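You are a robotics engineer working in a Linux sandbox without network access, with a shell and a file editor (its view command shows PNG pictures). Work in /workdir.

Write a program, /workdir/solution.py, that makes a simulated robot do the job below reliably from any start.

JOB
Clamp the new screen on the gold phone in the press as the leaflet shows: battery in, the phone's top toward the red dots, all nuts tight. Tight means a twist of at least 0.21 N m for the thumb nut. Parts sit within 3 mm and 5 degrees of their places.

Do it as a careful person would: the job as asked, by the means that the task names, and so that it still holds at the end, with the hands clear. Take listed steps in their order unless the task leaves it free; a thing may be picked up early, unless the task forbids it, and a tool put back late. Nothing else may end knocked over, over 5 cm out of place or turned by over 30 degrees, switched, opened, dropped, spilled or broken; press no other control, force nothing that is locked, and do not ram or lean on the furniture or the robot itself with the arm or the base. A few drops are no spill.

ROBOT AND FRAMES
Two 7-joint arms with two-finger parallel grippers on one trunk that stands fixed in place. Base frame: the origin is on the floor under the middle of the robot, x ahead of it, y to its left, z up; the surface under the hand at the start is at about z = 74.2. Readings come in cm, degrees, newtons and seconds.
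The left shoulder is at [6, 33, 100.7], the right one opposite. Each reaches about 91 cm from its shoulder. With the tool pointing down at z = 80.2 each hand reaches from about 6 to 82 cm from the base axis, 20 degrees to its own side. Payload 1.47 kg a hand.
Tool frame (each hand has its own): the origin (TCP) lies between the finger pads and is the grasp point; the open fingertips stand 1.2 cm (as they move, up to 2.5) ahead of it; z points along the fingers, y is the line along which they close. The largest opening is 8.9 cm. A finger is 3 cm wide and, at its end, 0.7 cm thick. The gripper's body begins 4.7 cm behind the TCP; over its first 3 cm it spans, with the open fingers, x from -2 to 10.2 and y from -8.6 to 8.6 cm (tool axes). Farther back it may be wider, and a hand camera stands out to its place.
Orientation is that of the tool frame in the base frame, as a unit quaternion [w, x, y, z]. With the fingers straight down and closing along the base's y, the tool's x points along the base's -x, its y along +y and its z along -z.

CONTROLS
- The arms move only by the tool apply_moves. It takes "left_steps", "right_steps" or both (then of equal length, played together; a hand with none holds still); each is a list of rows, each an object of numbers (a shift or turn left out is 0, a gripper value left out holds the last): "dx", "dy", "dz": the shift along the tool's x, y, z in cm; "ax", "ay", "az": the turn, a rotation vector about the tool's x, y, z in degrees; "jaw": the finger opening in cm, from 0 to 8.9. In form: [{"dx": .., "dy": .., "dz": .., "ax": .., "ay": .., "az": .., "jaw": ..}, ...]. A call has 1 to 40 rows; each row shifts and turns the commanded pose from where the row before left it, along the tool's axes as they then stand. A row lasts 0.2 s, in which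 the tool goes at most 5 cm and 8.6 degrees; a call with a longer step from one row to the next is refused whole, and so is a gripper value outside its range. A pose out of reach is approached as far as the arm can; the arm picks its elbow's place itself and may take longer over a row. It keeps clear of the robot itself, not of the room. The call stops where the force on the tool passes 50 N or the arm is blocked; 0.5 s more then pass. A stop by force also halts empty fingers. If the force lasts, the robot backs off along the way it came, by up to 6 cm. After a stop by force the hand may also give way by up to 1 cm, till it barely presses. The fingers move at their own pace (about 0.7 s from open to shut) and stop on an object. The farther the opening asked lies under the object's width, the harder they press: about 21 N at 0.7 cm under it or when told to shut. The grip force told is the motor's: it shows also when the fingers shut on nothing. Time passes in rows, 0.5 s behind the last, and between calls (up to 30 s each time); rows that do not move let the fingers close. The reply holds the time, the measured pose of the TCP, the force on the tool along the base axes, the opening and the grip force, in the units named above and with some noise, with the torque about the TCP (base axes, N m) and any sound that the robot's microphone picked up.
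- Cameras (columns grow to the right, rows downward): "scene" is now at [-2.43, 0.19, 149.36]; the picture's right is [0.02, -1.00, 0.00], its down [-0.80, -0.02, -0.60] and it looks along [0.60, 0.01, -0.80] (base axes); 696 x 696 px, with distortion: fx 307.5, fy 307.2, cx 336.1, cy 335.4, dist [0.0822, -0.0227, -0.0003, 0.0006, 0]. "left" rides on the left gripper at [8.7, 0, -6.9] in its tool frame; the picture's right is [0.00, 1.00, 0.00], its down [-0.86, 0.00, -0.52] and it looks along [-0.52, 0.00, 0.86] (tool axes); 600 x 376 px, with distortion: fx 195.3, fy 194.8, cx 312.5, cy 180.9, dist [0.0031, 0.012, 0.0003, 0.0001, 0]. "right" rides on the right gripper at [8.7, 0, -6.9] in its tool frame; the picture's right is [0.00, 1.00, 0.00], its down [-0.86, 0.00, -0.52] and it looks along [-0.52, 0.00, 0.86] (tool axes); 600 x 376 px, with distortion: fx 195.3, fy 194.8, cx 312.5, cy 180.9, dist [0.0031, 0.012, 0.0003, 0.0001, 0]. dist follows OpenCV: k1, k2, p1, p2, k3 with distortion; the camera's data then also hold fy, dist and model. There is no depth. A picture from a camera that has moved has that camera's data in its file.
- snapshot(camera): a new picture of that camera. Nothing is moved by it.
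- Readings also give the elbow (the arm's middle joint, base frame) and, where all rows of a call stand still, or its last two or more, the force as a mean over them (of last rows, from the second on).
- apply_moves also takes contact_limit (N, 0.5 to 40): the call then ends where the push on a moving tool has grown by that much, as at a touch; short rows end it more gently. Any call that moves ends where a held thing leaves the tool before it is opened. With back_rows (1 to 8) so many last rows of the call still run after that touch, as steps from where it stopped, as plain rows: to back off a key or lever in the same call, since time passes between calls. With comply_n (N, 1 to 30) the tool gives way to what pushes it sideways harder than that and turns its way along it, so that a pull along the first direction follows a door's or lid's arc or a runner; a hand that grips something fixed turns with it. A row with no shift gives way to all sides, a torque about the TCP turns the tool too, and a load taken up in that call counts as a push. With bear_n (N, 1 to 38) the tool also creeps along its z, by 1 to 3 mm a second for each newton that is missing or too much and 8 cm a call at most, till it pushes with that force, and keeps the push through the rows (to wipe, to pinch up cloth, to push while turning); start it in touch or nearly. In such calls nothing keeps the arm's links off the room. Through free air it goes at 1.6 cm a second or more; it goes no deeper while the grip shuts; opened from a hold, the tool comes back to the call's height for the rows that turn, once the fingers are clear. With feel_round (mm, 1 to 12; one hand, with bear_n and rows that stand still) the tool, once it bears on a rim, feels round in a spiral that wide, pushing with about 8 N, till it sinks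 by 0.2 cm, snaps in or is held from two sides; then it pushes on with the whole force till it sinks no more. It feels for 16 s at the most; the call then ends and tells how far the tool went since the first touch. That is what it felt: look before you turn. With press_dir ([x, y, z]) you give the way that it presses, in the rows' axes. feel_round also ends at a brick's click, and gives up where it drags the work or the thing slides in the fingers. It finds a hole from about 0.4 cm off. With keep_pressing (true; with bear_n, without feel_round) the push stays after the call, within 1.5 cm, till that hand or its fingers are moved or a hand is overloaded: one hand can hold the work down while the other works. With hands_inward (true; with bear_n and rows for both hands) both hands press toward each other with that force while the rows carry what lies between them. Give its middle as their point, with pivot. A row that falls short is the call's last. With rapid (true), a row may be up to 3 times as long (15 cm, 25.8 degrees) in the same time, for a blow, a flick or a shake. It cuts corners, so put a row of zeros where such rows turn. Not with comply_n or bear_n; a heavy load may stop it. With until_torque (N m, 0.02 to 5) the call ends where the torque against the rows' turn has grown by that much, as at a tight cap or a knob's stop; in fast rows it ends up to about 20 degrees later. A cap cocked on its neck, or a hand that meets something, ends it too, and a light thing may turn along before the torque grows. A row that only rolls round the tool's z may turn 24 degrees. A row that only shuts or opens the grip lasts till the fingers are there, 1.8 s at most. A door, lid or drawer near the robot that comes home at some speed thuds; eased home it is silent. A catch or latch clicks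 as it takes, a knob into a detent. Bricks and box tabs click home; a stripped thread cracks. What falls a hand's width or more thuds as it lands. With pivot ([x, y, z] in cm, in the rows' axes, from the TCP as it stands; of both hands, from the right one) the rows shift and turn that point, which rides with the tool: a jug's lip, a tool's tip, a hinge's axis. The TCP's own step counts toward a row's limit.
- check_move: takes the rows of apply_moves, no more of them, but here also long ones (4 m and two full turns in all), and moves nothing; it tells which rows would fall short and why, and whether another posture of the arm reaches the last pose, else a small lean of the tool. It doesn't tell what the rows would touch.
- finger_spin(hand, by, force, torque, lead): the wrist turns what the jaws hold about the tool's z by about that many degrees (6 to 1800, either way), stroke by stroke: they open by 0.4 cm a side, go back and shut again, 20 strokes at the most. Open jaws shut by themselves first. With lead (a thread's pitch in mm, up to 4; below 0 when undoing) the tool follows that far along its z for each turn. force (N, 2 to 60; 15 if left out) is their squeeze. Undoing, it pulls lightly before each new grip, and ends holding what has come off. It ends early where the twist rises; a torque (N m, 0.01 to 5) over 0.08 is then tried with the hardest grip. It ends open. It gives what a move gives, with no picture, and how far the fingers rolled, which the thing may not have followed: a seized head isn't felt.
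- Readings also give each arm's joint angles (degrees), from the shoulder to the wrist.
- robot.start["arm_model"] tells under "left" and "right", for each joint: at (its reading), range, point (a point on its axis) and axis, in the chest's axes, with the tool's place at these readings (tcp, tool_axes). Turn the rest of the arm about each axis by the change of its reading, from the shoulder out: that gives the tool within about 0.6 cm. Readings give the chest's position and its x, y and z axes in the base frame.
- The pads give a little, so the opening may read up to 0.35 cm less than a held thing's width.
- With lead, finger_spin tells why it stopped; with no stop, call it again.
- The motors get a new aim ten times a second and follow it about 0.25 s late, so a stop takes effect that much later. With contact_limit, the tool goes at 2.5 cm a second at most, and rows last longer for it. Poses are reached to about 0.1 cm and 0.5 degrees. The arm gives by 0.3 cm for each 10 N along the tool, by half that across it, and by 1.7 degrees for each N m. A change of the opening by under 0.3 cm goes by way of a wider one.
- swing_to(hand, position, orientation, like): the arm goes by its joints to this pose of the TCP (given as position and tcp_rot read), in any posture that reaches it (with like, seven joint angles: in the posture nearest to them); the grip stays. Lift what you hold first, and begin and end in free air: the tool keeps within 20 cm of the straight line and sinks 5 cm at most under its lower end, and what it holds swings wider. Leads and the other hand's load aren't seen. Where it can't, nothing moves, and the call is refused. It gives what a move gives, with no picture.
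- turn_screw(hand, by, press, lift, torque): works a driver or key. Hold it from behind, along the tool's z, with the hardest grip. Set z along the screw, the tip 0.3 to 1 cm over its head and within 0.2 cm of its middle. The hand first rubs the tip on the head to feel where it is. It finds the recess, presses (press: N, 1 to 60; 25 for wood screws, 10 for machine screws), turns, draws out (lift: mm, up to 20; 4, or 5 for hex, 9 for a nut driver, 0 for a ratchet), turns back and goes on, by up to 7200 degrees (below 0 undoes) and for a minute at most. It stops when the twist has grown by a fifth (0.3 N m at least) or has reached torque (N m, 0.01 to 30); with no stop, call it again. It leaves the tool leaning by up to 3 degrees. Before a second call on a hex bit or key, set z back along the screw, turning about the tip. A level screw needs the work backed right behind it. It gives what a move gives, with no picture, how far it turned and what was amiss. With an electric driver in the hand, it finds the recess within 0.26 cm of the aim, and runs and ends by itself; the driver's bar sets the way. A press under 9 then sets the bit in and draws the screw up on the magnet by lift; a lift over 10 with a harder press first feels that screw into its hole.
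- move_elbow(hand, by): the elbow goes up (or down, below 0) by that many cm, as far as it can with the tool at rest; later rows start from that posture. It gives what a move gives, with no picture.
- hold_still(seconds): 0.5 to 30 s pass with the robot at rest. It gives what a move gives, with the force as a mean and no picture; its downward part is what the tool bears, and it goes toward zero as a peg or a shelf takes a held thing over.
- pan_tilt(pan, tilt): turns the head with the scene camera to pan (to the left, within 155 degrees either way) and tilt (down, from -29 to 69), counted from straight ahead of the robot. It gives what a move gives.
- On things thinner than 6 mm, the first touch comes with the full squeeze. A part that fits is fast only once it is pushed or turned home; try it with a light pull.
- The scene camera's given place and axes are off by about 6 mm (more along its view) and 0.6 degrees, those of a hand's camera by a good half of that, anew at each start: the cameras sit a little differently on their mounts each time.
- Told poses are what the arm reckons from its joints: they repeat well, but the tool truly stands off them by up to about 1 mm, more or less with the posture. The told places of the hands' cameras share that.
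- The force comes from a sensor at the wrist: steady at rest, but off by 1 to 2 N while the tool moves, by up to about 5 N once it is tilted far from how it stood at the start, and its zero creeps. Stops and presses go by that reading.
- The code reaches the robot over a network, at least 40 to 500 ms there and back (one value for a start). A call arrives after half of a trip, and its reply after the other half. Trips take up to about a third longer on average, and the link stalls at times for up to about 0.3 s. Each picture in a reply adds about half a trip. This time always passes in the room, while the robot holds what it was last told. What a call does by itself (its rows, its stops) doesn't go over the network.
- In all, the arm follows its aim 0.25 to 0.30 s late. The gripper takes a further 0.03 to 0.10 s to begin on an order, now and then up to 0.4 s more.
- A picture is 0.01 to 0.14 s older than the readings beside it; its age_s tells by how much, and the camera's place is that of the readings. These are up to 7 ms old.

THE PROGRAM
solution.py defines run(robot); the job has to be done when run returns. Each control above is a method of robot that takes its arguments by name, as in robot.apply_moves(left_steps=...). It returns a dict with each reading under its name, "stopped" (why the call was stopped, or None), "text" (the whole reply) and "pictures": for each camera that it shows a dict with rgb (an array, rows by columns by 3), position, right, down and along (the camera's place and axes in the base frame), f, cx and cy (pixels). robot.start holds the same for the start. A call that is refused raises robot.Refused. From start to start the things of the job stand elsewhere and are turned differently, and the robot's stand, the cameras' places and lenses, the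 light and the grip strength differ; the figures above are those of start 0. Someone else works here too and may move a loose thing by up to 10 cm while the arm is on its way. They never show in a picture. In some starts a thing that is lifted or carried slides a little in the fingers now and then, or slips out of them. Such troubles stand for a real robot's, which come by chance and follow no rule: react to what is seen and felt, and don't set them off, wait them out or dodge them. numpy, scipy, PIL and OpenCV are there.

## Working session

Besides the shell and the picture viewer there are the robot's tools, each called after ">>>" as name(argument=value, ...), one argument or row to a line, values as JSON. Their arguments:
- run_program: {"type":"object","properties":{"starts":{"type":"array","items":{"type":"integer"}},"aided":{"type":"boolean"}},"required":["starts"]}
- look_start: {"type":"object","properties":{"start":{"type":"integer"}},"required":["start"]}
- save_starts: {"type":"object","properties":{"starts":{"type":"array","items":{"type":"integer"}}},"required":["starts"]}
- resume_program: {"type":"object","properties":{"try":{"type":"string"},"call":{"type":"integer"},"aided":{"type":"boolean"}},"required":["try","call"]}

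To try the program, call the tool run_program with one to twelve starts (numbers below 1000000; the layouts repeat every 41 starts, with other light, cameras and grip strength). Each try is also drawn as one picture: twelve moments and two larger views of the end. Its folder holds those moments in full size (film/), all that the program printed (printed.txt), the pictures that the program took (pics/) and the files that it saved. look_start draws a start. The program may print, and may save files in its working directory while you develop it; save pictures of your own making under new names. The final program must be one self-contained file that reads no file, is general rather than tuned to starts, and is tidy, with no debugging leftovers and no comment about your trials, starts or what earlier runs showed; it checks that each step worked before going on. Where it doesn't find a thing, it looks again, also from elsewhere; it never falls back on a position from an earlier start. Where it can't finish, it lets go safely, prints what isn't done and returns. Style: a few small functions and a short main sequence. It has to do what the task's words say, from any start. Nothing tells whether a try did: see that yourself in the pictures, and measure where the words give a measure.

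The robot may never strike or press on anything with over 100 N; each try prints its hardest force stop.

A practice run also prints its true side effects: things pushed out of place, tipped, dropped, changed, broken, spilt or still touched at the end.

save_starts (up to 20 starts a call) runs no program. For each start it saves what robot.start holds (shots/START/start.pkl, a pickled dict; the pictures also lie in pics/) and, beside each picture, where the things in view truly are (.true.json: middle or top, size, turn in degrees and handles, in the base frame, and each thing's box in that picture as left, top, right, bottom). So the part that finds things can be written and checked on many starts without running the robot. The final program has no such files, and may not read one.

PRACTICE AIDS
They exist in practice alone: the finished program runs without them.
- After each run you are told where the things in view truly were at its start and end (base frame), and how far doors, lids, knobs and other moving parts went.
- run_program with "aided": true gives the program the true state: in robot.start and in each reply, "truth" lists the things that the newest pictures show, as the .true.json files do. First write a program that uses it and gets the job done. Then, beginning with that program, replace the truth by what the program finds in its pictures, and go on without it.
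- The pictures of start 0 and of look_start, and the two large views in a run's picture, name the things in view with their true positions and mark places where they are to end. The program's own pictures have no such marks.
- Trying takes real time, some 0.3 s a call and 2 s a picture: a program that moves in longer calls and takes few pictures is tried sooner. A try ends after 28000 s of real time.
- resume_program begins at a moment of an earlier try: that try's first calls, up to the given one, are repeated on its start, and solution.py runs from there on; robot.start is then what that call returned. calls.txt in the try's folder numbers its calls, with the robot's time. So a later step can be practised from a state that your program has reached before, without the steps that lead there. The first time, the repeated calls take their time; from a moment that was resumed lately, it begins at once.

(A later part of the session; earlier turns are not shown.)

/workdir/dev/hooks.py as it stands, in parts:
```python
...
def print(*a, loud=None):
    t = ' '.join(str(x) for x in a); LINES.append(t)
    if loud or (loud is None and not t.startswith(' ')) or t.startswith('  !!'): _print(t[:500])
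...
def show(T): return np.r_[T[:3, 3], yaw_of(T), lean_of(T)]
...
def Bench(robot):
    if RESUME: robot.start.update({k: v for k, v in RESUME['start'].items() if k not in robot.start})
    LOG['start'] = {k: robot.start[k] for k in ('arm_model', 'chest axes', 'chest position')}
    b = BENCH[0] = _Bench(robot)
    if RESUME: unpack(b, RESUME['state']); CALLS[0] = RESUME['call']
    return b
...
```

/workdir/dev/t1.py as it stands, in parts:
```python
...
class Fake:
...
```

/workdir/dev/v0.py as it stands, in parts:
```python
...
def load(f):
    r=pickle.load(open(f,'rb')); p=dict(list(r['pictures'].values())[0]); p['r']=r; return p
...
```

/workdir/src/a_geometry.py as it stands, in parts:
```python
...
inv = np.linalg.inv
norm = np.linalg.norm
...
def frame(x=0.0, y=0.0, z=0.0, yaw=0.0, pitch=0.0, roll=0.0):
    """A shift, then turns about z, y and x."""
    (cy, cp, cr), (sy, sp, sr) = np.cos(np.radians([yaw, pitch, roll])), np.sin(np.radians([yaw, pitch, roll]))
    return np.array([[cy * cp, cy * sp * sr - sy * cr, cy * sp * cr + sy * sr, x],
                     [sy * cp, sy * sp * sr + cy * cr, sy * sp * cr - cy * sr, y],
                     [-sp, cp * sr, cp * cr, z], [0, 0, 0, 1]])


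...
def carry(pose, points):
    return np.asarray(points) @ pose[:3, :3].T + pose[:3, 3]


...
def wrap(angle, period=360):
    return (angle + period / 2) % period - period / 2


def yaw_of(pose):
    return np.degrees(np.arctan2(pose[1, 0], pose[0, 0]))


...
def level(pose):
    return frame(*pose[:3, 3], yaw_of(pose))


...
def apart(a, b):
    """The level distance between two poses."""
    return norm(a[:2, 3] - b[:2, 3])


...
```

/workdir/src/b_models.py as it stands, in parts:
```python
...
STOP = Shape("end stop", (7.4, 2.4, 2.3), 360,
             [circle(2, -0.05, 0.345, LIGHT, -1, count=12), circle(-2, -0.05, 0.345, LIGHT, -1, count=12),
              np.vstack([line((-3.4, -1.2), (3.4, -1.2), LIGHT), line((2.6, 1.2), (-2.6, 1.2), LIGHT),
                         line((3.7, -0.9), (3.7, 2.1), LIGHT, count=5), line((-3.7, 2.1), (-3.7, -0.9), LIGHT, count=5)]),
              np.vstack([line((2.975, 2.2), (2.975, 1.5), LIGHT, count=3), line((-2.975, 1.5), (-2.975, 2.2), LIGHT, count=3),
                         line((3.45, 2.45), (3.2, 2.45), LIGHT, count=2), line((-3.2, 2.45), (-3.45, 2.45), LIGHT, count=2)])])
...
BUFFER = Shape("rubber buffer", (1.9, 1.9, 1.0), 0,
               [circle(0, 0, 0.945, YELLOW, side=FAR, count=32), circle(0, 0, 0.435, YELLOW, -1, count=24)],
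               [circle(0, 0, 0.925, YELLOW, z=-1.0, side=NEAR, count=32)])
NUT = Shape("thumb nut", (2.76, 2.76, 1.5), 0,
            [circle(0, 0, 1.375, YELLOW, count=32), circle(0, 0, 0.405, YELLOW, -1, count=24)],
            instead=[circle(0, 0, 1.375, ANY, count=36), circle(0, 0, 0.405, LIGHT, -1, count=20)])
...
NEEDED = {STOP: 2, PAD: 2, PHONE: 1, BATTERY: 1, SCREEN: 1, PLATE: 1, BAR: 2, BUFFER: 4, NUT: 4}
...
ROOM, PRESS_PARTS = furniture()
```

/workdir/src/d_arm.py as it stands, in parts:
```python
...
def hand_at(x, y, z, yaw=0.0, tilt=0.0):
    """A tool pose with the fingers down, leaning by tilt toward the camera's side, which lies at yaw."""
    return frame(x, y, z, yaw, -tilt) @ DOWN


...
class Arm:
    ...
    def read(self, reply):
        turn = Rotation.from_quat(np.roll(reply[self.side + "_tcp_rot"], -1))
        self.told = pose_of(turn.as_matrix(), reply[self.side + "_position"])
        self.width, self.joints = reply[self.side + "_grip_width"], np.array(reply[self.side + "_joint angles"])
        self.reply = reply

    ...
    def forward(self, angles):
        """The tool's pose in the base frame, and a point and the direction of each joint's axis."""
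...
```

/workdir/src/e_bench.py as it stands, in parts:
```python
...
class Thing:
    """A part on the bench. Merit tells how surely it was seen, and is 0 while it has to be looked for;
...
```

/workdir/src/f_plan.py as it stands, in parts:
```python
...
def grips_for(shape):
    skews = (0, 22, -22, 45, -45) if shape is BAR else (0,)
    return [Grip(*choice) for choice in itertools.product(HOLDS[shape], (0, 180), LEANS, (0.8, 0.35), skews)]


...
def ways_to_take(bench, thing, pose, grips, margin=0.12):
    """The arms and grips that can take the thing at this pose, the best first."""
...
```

```bash
cd /workdir && cat dev/t3.py dev/t4.py dev/r.py; cat dev/x1.py; ls runs | tail -30
```

```text
exec(open('dev/t1.py').read())
NAMES={'end stop':STOP,'silicone pad':PAD,'open phone':PHONE,'flat battery pack':BATTERY,'new screen':SCREEN,'press plate':PLATE,'clamp bar':BAR,'rubber buffer':BUFFER,'thumb nut':NUT}
def rt(arm,a,g,body,ob):
    if not route(arm,a,g,body,ob) and not (route(arm,a,arm.home,body,ob) and route(arm,arm.home,g,body,ob)): raise Trouble('no free way')
def layout(i):
    r=Fake(i); p=r.start['pictures']['scene']
    cam=pose_of(np.column_stack([p[a] for a in ('right','down','along')]),p['position'])
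    v=View(p,cam,None,[],white_balance(p['rgb']))
    P=detect(v,PRESS,frame(60,5,75.4),(12,18),20,.3)[0][1]; P=frame(*P[:3,3])
    b=Bench(r)
    for a in b.arms: a.origin=P
    seen=[]
    for cam in ('scene','left','right'):
      for t in json.load(open(f'shots/{i}/pics/000_{cam}.true.json'))['things']:
        if t['name'] not in NAMES or t['centre'] in seen: continue
        seen.append(t['centre'])
        sh=NAMES[t['name']]; T=inv(P)@frame(*t['centre'],t['yaw']+(90 if sh in FLATS else 0))@frame(z=sh.height/2)
        if sh is STOP: T=T@frame(y=-.62)
        b.loose.append(Thing(sh,T))
    for x,y in pickle.load(open('dev/nuts.pkl','rb')).get(i,[])[:2]: b.loose.append(Thing(NUT,frame(x,y,.2)))
    return b
STEPS=[(STOP,frame(7.45*k,0,STOP_TOP,90*k),PIN_TOP) for k in (1,-1)]+[(sh,frame(z=z),STOP_TOP) for sh,z in ((PAD,.5),(PHONE,1.1),(BATTERY,1.),(SCREEN,1.4),(PAD,1.9),(PLATE,2.9))]+[(BAR,frame(3.8*k,0,4.1,90),STUD_TOP) for k in (1,-1)]+[(sh,frame(x,y,z),STUD_TOP) for sh,z in ((BUFFER,5.1),(NUT,6.55)) for x,y in STUDS]
if __name__=='__main__':
  for i in map(int,sys.argv[1:]):
    b=layout(i); out=[]; t0=time.time()
    for shape,seat,g in STEPS:
        c=[t for t in b.loose if t.shape is shape]
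        if not c: continue
        th=min(c,key=lambda t:apart(t.pose,seat)); s=shape.name.split()[-1][:3]+':'
        try:
            for k in range(3):
                arm,grip,goal,direct=plan(b,th,seat); s+=f"{arm.side[0]}{grip.tilt}"+('' if grip.opening-grip.width>1.2 else 'n')+('' if grip.centred or grip.tilt else 'o')+('' if direct else '>')
                A=level(th.pose)@grip.start; s+='' if np.allclose(grip.start,grip.pose) else 's'
                rt(arm,arm.home,raised(A,HOVER),hand_boxes(grip.opening),b.boxes())
                held=inv(grip.pose)
                rt(arm,raised(A,2),raised(goal@grip.pose,g-seat[2,3]+shape.height+.5 if direct else 1.5),hand_boxes(grip.width)+shape.boxes(held),b.boxes(th))
                th.pose=goal
                if direct: break
        except Trouble as e: s+=' !!'+str(e)+str(show(th.pose))
        b.loose.remove(th); th.pose=seat; b.placed.append(th); out.append(s)
    print(i,b.left.origin[:2,3],round(time.time()-t0),' '.join(out),flush=True)
exec(open('dev/t3.py').read().split("if __name__")[0])
def attempt(b,th,seat,entry):
    s=''
    for k in range(3):
        arm,grip,goal,direct=plan(b,th,seat); A=level(th.pose)@grip.start
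        if k==0:
            g=gap(carry_boxes(A,hand_boxes(grip.opening)),b.boxes(th)); s=f"{grip.tilt}"+('' if g>.12 else '*')+('' if np.allclose(grip.start,grip.pose) else 's')
        rt(arm,arm.home,raised(A,HOVER),hand_boxes(grip.opening),b.boxes())
        held=inv(grip.pose)
        rt(arm,raised(A,2),raised(goal@grip.pose,entry+.5 if direct else 1.5),hand_boxes(grip.width)+th.shape.boxes(held),b.boxes(th))
        th.pose=goal
        if direct: return s
if __name__=='__main__':
    sh={'buf':BUFFER,'nut':NUT,'bar':BAR,'stop':STOP}[sys.argv[1]]; px,py=map(float,sys.argv[2:4])
    b=Bench(Fake(0))
    for a in b.arms: a.origin=frame(px,py,75.4)
    seat,g=[(s,g) for k,s,g in STEPS if k is sh][0]
    ys=[-4,-12,-20,-24.5,-26,-28,-32,-38,-41.5]; print('   ',*[f'{y:>7}' for y in ys])
    rng=np.random.default_rng(1)
    for x in (30,27,24,21,18,15,10,0):
        if x+px>89: continue
        row=[]
        for y in ys:
            th=Thing(sh,frame(x,y,MAT+sh.height,rng.uniform(0,360) if sh.period else 0)); b.loose=[th]
            if gap(column(sh,th.pose),b.boxes(th))<.3: row.append('.'); continue
            try: row.append(attempt(b,th,seat,g-seat[2,3]+sh.height))
            except Trouble as e: row.append('ROUTE' if 'free way' in str(e) else 'GRIP')
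        print(f'{x:3}',*[f'{r:>7}' for r in row],flush=True)
"""helpers on a run's log"""
exec(open('dev/t1.py').read())
BY={sh.name:sh for sh in [*NEEDED,PRESS]}
class Run:
    def __init__(s,n):
        n,*k=str(n).split('_'); s.d=glob.glob(f'runs/{int(n):03d}_start'+(k[0] if k else '*'))[0]; s.L=pickle.load(open(s.d+'/log.pkl','rb')); s.fits=s.L['fits']
        s.files=sorted((f for f in glob.glob(s.d+'/pics/*.png') if not os.path.basename(f).startswith('000_')),key=lambda f:int(os.path.basename(f).split('_')[0]))
        s.files=dict(zip(sorted(s.L['views']),s.files[-len(s.L['views']):]))
    def view(s,n):
        m=s.L['views'][n]; p=dict(m['picture'],rgb=cv2.imread(s.files[n])[...,::-1].copy())
        v=View(p,m['camera'],m['tool'],m['blinds'],m['gains']); v.n=n; return v
    def calls(s,a,b):
        for c in s.L['calls']:
            if a<=c[0]<=b: print(c[1])
if __name__=='__main__' and len(sys.argv)>2 and sys.argv[0].endswith('/r.py'):
    R=Run(sys.argv[1]); what=sys.argv[2]; a=sys.argv[3:]
    if what=='calls': R.calls(int(a[0]),int(a[1]))
    if what=='pics':
        ims=[]
        for n in a:
            im=R.view(int(n)).picture['rgb'][...,::-1].copy(); cv2.putText(im,n,(4,368),0,.5,(255,0,255)); ims.append(im)
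        if len(ims)<=2: ims=[cv2.resize(i,None,fx=1.5*(3-len(ims)),fy=1.5*(3-len(ims)),interpolation=cv2.INTER_CUBIC) for i in ims]
        sheet(ims)
    if what=='fits':
        lo,hi=int(a[0]),int(a[1]); who=a[2].split(',') if len(a)>2 else None; size=int(a[3]) if len(a)>3 else 360
        sheet([ov(R.view(f['views'][-1]),[(BY[f['shape']],f['pose'])],maxw=size,text=f"{f['views'][-1]} {f['who']} {f['q']:.2f}",blinds=list(f['blinds']))
               for f in R.fits if lo<=f['views'][-1]<=hi and (not who or f['who'] in who)])
arm = bench.right
def st(w): print(w, show(arm.pose), arm.joints.round(0), 'ideal', arm.posture(arm.pose, 1.2).round(0), arm.reply['right_elbow'], arm.reply['t'], [l for l in arm.reply['text'].split('\n') if not l.startswith(('left', 'right_', 'chest', 'head', 't:'))], loud=True)
st('start')
for by in (30, 30):
    arm.call('move_elbow', hand='right', by=by); st('elbow')
arm.move(hand_at(0, -10, 14, 100), 2.5); st('moved')
arm.call('move_elbow', hand='right', by=30); st('elbow')
arm.move(hand_at(-4, 5, 14, -100), 2.5); st('moved')
arm.call('move_elbow', hand='right', by=30); st('elbow')
arm.move(hand_at(-22, -34, 22, 0, 25), 2.5); st('moved')
arm.call('move_elbow', hand='right', by=30); st('elbow')
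arm.move(arm.home, 2.5); st('home')
arm.swing(arm.home); st('swung')
arm.move(hand_at(-18, -20, 8, 60), 2.5); st('moved')
arm.call('move_elbow', hand='right', by=30); st('elbow')
arm.move(hand_at(-24, -30, 8, -90), 2.5); st('moved')
arm.call('move_elbow', hand='right', by=30); st('elbow')
arm.move(hand_at(0, 0, 14, 0), 2.5); st('moved')
016_start3
016_start5
016_start6
016_start9
017_start3
018_start12
018_start15
018_start19
018_start2
018_start3
018_start5
018_start6
018_start9
019_start19
020_start0
020_start1
020_start12
020_start15
020_start19
020_start2
020_start4
020_start5
020_start6
020_start7
020_start8
020_start9
021_start0
022_start0
023_start0
024_start9
```

```bash
cd /workdir && cat dev/t1.py | head -60; cat runs/024_start9/printed.txt | cut -c1-400 | head -40; python - <<'E'
import pickle,numpy as np
np.set_printoptions(precision=1,suppress=True,linewidth=170)
L=pickle.load(open('runs/020_start9/log.pkl','rb'))
print(L['start']['arm_model']['right'])
print(L['calls'][5][2])
E
```

```text
import pickle,json,time,sys,glob,os
for f in sorted(glob.glob('src/*.py')): exec(compile(open(f).read(),f,'exec'))
np.set_printoptions(precision=2,suppress=True,linewidth=170)
C=pickle.load(open('dev/cal0.pkl','rb'))
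def fixof(h):
    c=C[h][4:]; return pose_of(Rotation.from_rotvec(c[3:]).as_matrix(),c[:3])
def V(f):
    r=pickle.load(open(f+'.pkl','rb')); h,p=list(r['pictures'].items())[0]
    O=inv(frame(*C[h][:3],np.degrees(C[h][3])))
    cam=pose_of(np.column_stack([p[a] for a in ('right','down','along')]),p['position'])
    tool=O@pose_of(Rotation.from_quat(np.roll(r[h+'_tcp_rot'],-1)).as_matrix(),r[h+'_position'])
    return View(p,O@cam@fixof(h),tool,carry_boxes(tool,hand_boxes(round(r[h+'_grip_width'],1))[:-1]),white_balance(p['rgb']))
def ov(v,items,s=4,pad=10,text=None,blinds=(),maxw=None):
    uv=[];ok=[]
    for sh,T in items:
        e=sh.edges; P=carry(T,e[:,:3]); far=((P-v.camera[:3,3])*(e[:,3:5]@T[:3,:2].T)).sum(1)>0
        P=P[e[:,7]!=np.where(far,NEAR,FAR)]
        uv.append(v.project(P)); ok.append(v.shows(P,blinds))
    uv=np.vstack(uv); ok=np.concatenate(ok); x0,y0=np.clip(uv.min(0)-pad,0,[590,366]).astype(int); x1,y1=np.clip(uv.max(0)+pad,[x0+5,y0+5],[600,376]).astype(int)
    if maxw: s=min(8,maxw/max(x1-x0,y1-y0))
    im=cv2.resize(v.picture['rgb'][y0:y1,x0:x1,::-1],None,fx=s,fy=s,interpolation=cv2.INTER_CUBIC).copy()
    for (u,w),k in zip(uv,ok): cv2.circle(im,(int((u-x0+.5)*s),int((w-y0+.5)*s)),1,(255,0,255) if k else (255,255,0),-1)
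    if text: cv2.putText(im,text,(2,12),0,.45,(0,0,0),3); cv2.putText(im,text,(2,12),0,.45,(0,255,255),1)
    return im
def sheet(ims,out='ov.png',W=1800):
    rows=[[]]
    for im in ims:
        if sum(i.shape[1] for i in rows[-1])+im.shape[1]>W: rows.append([])
        rows[-1].append(im[:,:W])
    R=[]
    for r in rows:
        if not r: continue
        H=max(i.shape[0] for i in r); c=np.zeros((H,W,3),np.uint8); x=0
        for i in r: c[:i.shape[0],x:x+i.shape[1]]=i; x+=i.shape[1]
        R.append(c)
    cv2.imwrite(out,np.vstack(R))
def show(T): return np.r_[T[:3,3],yaw_of(T),lean_of(T)]
class Fake:
    def __init__(s,i=0): s.start=pickle.load(open(f'shots/{i}/start.pkl','rb'))
start [ 28.33 -31.23   7.28  48.91  40.07] [-20.  74.  44.  48. -10.  42. -56.] ideal [ -2.  68.   0.  46.  43.  48. -75.] [34.7, -39.39, 105.01] 150.6 ["right joints allow a turn about the tool's z of: [250.0, -130.0]"]
elbow [ 28.29 -31.27   7.33  48.98  40.13] [-12.  69.  24.  48.  15.  42. -66.] ideal [ -2.  67.   0.  46.  43.  47. -76.] [34.9, -37.11, 106.71] 151.9 ['right hand out of reach, approached as far as the arm can: row 1']
elbow [ 28.28 -31.21   7.29  48.91  40.07] [-12.  69.  25.  48.  15.  42. -66.] ideal [ -2.  68.   0.  46.  43.  47. -75.] [34.89, -36.99, 106.59] 152.8 ['right hand out of reach, approached as far as the arm can: row 1']
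moved [ 0.15 -9.93 13.97 99.62  0.11] [  9.  29.  23.  93. -12.  61. -64.] ideal [ 28.  27.   0.  93.   0.  60. -72.] [23.7, -28.0, 124.1] 156.6 ["right joints allow a turn about the tool's z of: [280.0, -130.0]"]
elbow [ 0.15 -9.94 13.96 99.62  0.11] [  9.  29.  23.  93. -12.  61. -64.] ideal [ 28.  27.   0.  93.   0.  60. -72.] [23.81, -28.0, 124.11] 157.6 ['right hand out of reach, approached as far as the arm can: row 1']
moved [ -4.05   4.97  13.99 -99.93   0.23] [ 48.  38.  -9.  75.   6.  67. 138.] ideal [ 41.  38.   0.  75.   0.  67. 141.] [21.59, -17.08, 120.49] 163.2 ["right joints allow a turn about the tool's z of: [40.0, -340.0]"]
elbow [ -4.09   5.    13.99 -99.68   0.34] [ 48.  38.  -9.  75.   6.  67. 138.] ideal [ 42.  38.   0.  75.   0.  67. 141.] [21.59, -17.08, 120.49] 164.1 ['right hand out of reach, approached as far as the arm can: row 1']
moved [-22.16 -33.91  21.86  -0.15  25.29] [ 38. -63. -26. 165. -40.  56.  38.] ideal [  9. -58.   0. 168.  -5.  45.  12.] [-11.39, -49.6, 118.3] 168.4 ["right joints allow a turn about the tool's z of: [210.0, -240.0]"]
elbow [-22.16 -33.9   21.85  -0.22  25.18] [ 13. -57.  -3. 167. -10.  46.  16.] ideal [  9. -58.   0. 167.  -6.  45.  13.] [-15.3, -38.11, 120.89] 169.7 ['right hand out of reach, approached as far as the arm can: row 1']
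home [-21.94 -40.05  26.92   0.2    0.34] [ 13. -36. -14. 138.  -8.  77.   3.] ideal [ -5. -35.   0. 139.   0.  76.  -5.] [-6.51, -37.1, 127.39] 171.1 ["right joints allow a turn about the tool's z of: [260.0, -250.0]"]
swung [-21.98 -40.02  27.01   0.2    0.26] [ -4. -35.  -0. 138.   0.  76.  -5.] ideal [ -5. -35.   0. 139.   0.  76.  -5.] [-6.39, -32.1, 127.8] 172.3 []
moved [-17.89 -20.01   7.93  59.97   0.26] [ 16.  -3.  11. 145.   1.  38. -33.] ideal [ 27.  -3.   0. 145.  -0.  38. -33.] [9.18, -31.0, 130.2] 175.3 ["right joints allow a turn about the tool's z of: [210.0, -140.0]"]
elbow [-17.94 -20.07   7.91  59.97   0.26] [ 16.  -3.  11. 145.   1.  38. -33.] ideal [ 27.  -3.   0. 145.  -0.  38. -33.] [9.11, -31.1, 130.19] 176.2 ['right hand out of reach, approached as far as the arm can: row 1']
moved [-24.03 -30.01   8.   -90.11   0.26] [ -3. -23.  20. 163.  13.  40.  96.] ideal [ 15. -22.   0. 163.   0.  39. 105.] [-0.99, -30.81, 129.62] 180.7 ["right joints allow a turn about the tool's z of: [120.0, -330.0]"]
elbow [-24.02 -29.98   8.01 -89.87   0.26] [ -3. -23.  20. 163.  12.  40.  96.] ideal [ 15. -22.   0. 163.   0.  39. 105.] [-0.91, -30.8, 129.61] 181.6 ['right hand out of reach, approached as far as the arm can: row 1']
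moved [ 0.24 -0.11 13.92 -0.15  0.32] [ 16.  42.  30.  74. -21.  70.  46.] ideal [36. 38.  0. 75. -0. 67. 36.] [27.39, -24.19, 119.39] 185.4 ["right joints allow a turn about the tool's z of: [140.0, -240.0]"]
end call 88 real 23
{'at': [-54.85, -15.37, 7.65, 120.54, 2.11, 74.61, 132.08], 'range': [[-175.0, 175.0], [-116.0, 118.0], [-175.0, 175.0], [-3.0, 181.0], [-175.0, 175.0], [-95.0, 178.0], [-175.0, 175.0]], 'point': [[6.0, -33.0, 0.0], [6.0, -33.0, 0.0], [1.53, -26.65, 28.25], [4.99, -30.35, 29.63], [28.66, -56.24, 28.07], [28.66, -56.24, 28.07], [33.76, -61.9, 18.38]], 'axis': [[0.0, 0.0, 1.0], [0.8176, 0.5758, 0.0], [-0.1526, 0.2167, 0.9642], [0.7365, 0.6755, -0.0353], [0.6451, -0.7171, -0.2638], [0.7435, 0.6688, 0.0002], [0.0012, -0.0011, -1.0]], 'slides': [False, False, False, False, False, False, False], 'tcp': [33.77, -61.92, 3.4], 'tool_axes': [[-1.0, 0.0018, -0.0012], [0.0018, 1.0, -0.0011], [0.0012, -0.0011, -1.0]]}
t: 17.4
left_position: [53.58, 6.97, 89.58]
left_tcp_rot: [-0.001, -0.353, 0.936, 0.001]
left_force: [-0.2, 0.1, 0.7]
left_wrist_torque: [-0.02, -0.03, -0.01]
left_grip_width: 8.87
left_grasp_force: 0.1
left_joint angles: [14.0, 18.6, 16.3, 106.0, -6.1, 56.5, -105.8]
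left_elbow: [19.29, 28.2, 126.9]
right_position: [35.79, -35.29, 102.59]
right_tcp_rot: [0.0, 1.0, -0.003, 0.0]
right_force: [-0.2, 0.1, 0.1]
right_wrist_torque: [-0.01, -0.03, 0.0]
right_grip_width: 8.87
right_grasp_force: 0.0
right_joint angles: [-8.6, -35.8, 3.2, 138.9, 1.9, 76.8, -6.0]
right_elbow: [-6.71, -30.8, 127.51]
left joints allow a turn about the tool's z of: [70.0, -290.0]
chest position: [0.0, 0.01, 100.69]
chest axes: [[1.0, 0.0, 0.0], [0.0, 1.0, 0.0], [0.0, 0.0, 1.0]]
head pan, tilt: [7.2, 52.3]
```

```bash
cd /workdir && for s in 9 19 5; do echo == $s; cat runs/020_start$s/printed.txt | cut -c1-260 | tail -25; done; grep -l "leant" runs/020_*/*.txt
```

```text
== 9
  !! take: something is in the way to the end stop
Trying again: something is in the way to the end stop
 found end stop [ 28.88 -30.64   0.89  48.64   1.92] 1.0 call 87
  !! take: something is in the way to the end stop
Trying again: something is in the way to the end stop
 found end stop [ 28.88 -30.61   0.82  48.63   1.58] 1.0 call 102
  !! take: something is in the way to the end stop
Trying again: something is in the way to the end stop
 found end stop [ 28.88 -30.64   0.89  48.55   2.05] 1.0 call 117
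  !! take: something is in the way to the end stop
Trying again: something is in the way to the end stop
 found end stop [ 28.88 -30.61   0.86  48.61   2.53] 1.0 call 132
  !! take: something is in the way to the end stop
Trying again: something is in the way to the end stop
 found end stop [ 28.87 -30.63   0.87  48.59   1.86] 1.0 call 146
  !! take: something is in the way to the end stop
Trying again: something is in the way to the end stop
 found end stop [ 28.87 -30.61   0.88  48.69   2.49] 1.0 call 160
  !! take: something is in the way to the end stop
Trying again: something is in the way to the end stop
 found end stop [ 28.88 -30.61   0.83  48.57   1.7 ] 1.0 call 174
  !! take: something is in the way to the end stop
Trying again: something is in the way to the end stop
The job is not done: the end stop is not in place
end call 186 real 500
== 19
  !! take: something is in the way to the rubber buffer
Trying again: something is in the way to the rubber buffer
 found rubber buffer [ 28.7  -26.24  -0.35 -10.29   3.39] 0.93 call 312
  !! take: the right hand fell short
Trying again: the right hand fell short
 found rubber buffer [ 28.71 -26.26  -0.33 -13.21   2.5 ] 0.95 call 320
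  !! take: the right hand fell short
Trying again: the right hand fell short
 found rubber buffer [ 28.68 -26.25  -0.48 -11.35   1.82] 0.97 call 328
  !! take: the right hand fell short
Trying again: the right hand fell short
 found rubber buffer [ 28.72 -26.28  -0.19  -8.78   1.84] 0.91 call 336
  !! take: something is in the way to the rubber buffer
Trying again: something is in the way to the rubber buffer
 found rubber buffer [ 28.69 -26.26  -0.41  -0.58   2.04] 0.9 call 346
  !! take: something is in the way to the rubber buffer
Trying again: something is in the way to the rubber buffer
 found rubber buffer [ 28.72 -26.26  -0.37  -9.65   7.93] 0.93 call 358
  !! take: something is in the way to the rubber buffer
Trying again: something is in the way to the rubber buffer
 found rubber buffer [ 28.73 -26.25  -0.29  -1.88   7.68] 0.91 call 369
  !! take: something is in the way to the rubber buffer
Trying again: something is in the way to the rubber buffer
The job is not done: the rubber buffer is not in place
end call 377 real 845
== 5
  !! take: stopped in row 4 (right hand): the held thing left the tool; the commanded pose is now the measured one
Trying again: stopped in row 4 (right hand): the held thing left the tool; the commanded pose is now the measured one
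 found rubber buffer [ 21.25 -30.97  -0.41 -12.57   3.37] 1.0 call 311
  !! insert: stopped in row 9 (left hand): the held thing left the tool; the commanded pose is now the measured one
Trying again: stopped in row 9 (left hand): the held thing left the tool; the commanded pose is now the measured one
 found thumb nut [-17.02  -9.87   0.06   1.31   0.54] 0.99 call 394
  !! insert: stopped in row 11 (right hand): the held thing left the tool; the commanded pose is now the measured one
Trying again: stopped in row 11 (right hand): the held thing left the tool; the commanded pose is now the measured one
 found thumb nut [-15.22  -5.2   -0.2   -2.62   6.28] 0.93 call 537
  !! insert: the right hand fell short
Trying again: the right hand fell short
Trying again: the right hand fell short
Trying again: the right hand fell short
Trying again: the right hand fell short
Trying again: the right hand fell short
Trying again: the right hand fell short
The job is not done: the thumb nut is not in place
end call 558 real 1979
```

```bash
cd /workdir && cat > dev/k2.py <<'E'
exec(open('dev/t3.py').read().split("if __name__")[0])
def dist(points,b):
    return norm(np.maximum(abs((points-b[:3,3])@b[:3,:3])-b[3,:3],0),axis=1)
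def ik(arm,pose,sw):
    goal, bearing, free = arm.origin @ pose, arm.bearing(pose), [0, 1, 3, 4, 5, 6]
    angles = np.array([-arm.sign * bearing, 30, sw, 95, 0, 55, arm.sign * wrap(yaw_of(pose) - bearing)])
    for _ in range(40):
        tool, points, axes = arm.forward(angles)
        error = np.r_[goal[:3, 3] - tool[:3, 3], 30 * cv2.Rodrigues(goal[:3, :3] @ tool[:3, :3].T)[0].ravel()]
        if abs(error).max() < 0.05: return angles
        slopes = np.c_[np.cross(axes, tool[:3, 3] - points), 30 * axes].T[:, free]
        change = np.linalg.solve(slopes.T @ slopes + np.eye(6), slopes.T @ error)
        angles[free] += np.degrees(change) / max(1, abs(change).max() / 0.5)
def room(arm,a):
    P=carry(inv(arm.origin),arm.forward(a)[1]); return dist(np.linspace(P[4],P[3],6),ROOM[4])
if __name__=='__main__':
  for s,shape,pose in ((9,STOP,frame(28.88,-30.62,1.0,48.6)),(19,BUFFER,frame(28.7,-26.25,-.25)),(5,NUT,frame(25.9,-25.6,.25))):
    L=pickle.load(open(f'runs/020_start{s}/log.pkl','rb')); b=Bench(Fake(s)); st=L['states'][0][1]
    for a,(o,m,g) in zip(b.arms,st['arms']): a.origin=o
    by={sh.name:sh for sh in NEEDED}
    b.loose=[Thing(by[x[0]],x[1],x[2]) for x in st['loose']]
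    th=min((t for t in b.loose if t.shape is shape),key=lambda t:apart(t.pose,pose)); print(s,show(th.pose),b.right.origin[:3,3])
    for margin in (.12,-.3):
      for arm,grip in itertools.islice(ways_to_take(b,th,level(th.pose),grips_for(shape),margin),8):
        T=level(th.pose)@grip.start
        print('  ',margin,arm.side,show(T),grip.opening,*[(sw,room(arm,a).min().round(1)) for sw in (25,0,-25) if (a:=ik(arm,T,sw)) is not None], ik(arm,T,0).round(0))
  # deviation of the tool in a joint-space swing
  arm=b.right
  for T in (hand_at(28,-31,7,49,40),hand_at(0,0,10,0),hand_at(-22,-30,8,0),hand_at(-22,-34,22,0,25)):
    for d in (12,20,30,45):
        a,c=ik(arm,T,0),ik(arm,T,d); m=inv(arm.origin)@arm.forward((a+c)/2)[0]; print(d,(m-T)[:3,3],abs(a-c).max().round(0),end=' | ')
    print()
E
python dev/k2.py
```

```text
9 [ 28.88 -30.59   0.98  48.77   0.  ] [58.14  4.57 75.44]
   0.12 right [ 28.28 -31.28   2.36  48.77  40.  ] 4.0 (25, np.float64(7.7)) (0, np.float64(9.0)) (-25, np.float64(9.6)) [ -2.  73.   0.  44.  45.  44. -78.]
   0.12 right [ 28.28 -31.28   2.36  48.77  40.  ] 3.0999999999999996 (25, np.float64(7.7)) (0, np.float64(9.0)) (-25, np.float64(9.6)) [ -2.  73.   0.  44.  45.  44. -78.]
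   -0.3 right [ 28.28 -31.28   2.36  48.77  40.  ] 4.0 (25, np.float64(7.7)) (0, np.float64(9.0)) (-25, np.float64(9.6)) [ -2.  73.   0.  44.  45.  44. -78.]
   -0.3 right [ 28.28 -31.28   2.36  48.77  40.  ] 3.0999999999999996 (25, np.float64(7.7)) (0, np.float64(9.0)) (-25, np.float64(9.6)) [ -2.  73.   0.  44.  45.  44. -78.]
19 [ 28.61 -26.29  -0.33   0.     0.  ] [58.05  4.41 75.41]
   0.12 right [ 27.52 -26.92   1.66  30.    48.  ] 3.5 (25, np.float64(13.7)) (0, np.float64(16.0)) (-25, np.float64(16.2)) [  7.  64.   0.  65.  73.  17. -88.]
   0.12 right [ 27.72 -27.18   1.66  45.    48.  ] 3.5 (25, np.float64(10.3)) (0, np.float64(11.4)) (-25, np.float64(11.7)) [  3.  67.   0.  58.  65.  33. -92.]
   0.12 right [ 27.81 -26.75   1.76  30.    40.  ] 2.5999999999999996 (25, np.float64(11.9)) (0, np.float64(15.5)) (-25, np.float64(16.5)) [  7.  65.   0.  63.  45.  21. -62.]
   0.12 right [ 27.52 -26.92   1.66  30.    48.  ] 2.5999999999999996 (25, np.float64(13.7)) (0, np.float64(16.0)) (-25, np.float64(16.2)) [  7.  64.   0.  65.  73.  17. -88.]
   0.12 right [ 27.72 -27.18   1.66  45.    48.  ] 2.5999999999999996 (25, np.float64(10.3)) (0, np.float64(11.4)) (-25, np.float64(11.7)) [  3.  67.   0.  58.  65.  33. -92.]
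   -0.3 right [ 27.81 -26.75   1.76  30.    40.  ] 3.5 (25, np.float64(11.9)) (0, np.float64(15.5)) (-25, np.float64(16.5)) [  7.  65.   0.  63.  45.  21. -62.]
   -0.3 right [ 27.96 -26.95   1.76  45.    40.  ] 3.5 (25, np.float64(10.8)) (0, np.float64(12.5)) (-25, np.float64(13.2)) [  3.  69.   0.  52.  47.  36. -75.]
   -0.3 right [ 27.52 -26.92   1.66  30.    48.  ] 3.5 (25, np.float64(13.7)) (0, np.float64(16.0)) (-25, np.float64(16.2)) [  7.  64.   0.  65.  73.  17. -88.]
   -0.3 right [ 27.72 -27.18   1.66  45.    48.  ] 3.5 (25, np.float64(10.3)) (0, np.float64(11.4)) (-25, np.float64(11.7)) [  3.  67.   0.  58.  65.  33. -92.]
   -0.3 right [ 27.98 -27.39   1.66  60.    48.  ] 3.5 (25, np.float64(7.3)) (0, np.float64(8.0)) (-25, np.float64(8.3)) [ -2.  80.   0.  34.  55.  53. -91.]
   -0.3 right [ 27.81 -26.75   1.76  30.    40.  ] 2.5999999999999996 (25, np.float64(11.9)) (0, np.float64(15.5)) (-25, np.float64(16.5)) [  7.  65.   0.  63.  45.  21. -62.]
   -0.3 right [ 27.96 -26.95   1.76  45.    40.  ] 2.5999999999999996 (25, np.float64(10.8)) (0, np.float64(12.5)) (-25, np.float64(13.2)) [  3.  69.   0.  52.  47.  36. -75.]
   -0.3 right [  28.27  -26.63    1.79 -135.     30.  ] 3.5 (25, np.float64(12.5)) (0, np.float64(13.7)) (-25, np.float64(14.3)) [  3.  78.   0.  33.  26.  49. 125.]
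5 [ 26.73 -24.77   0.17  -0.     0.  ] [63.   -0.51 75.37]Traceback (most recent call last):
  File "/workdir/dev/k2.py", line 31, in <module>
    a,c=ik(arm,T,0),ik(arm,T,d); m=inv(arm.origin)@arm.forward((a+c)/2)[0]; print(d,(m-T)[:3,3],abs(a-c).max().round(0),end=' | ')
                                                                ~^~
TypeError: unsupported operand type(s) for +: 'NoneType' and 'NoneType'
```

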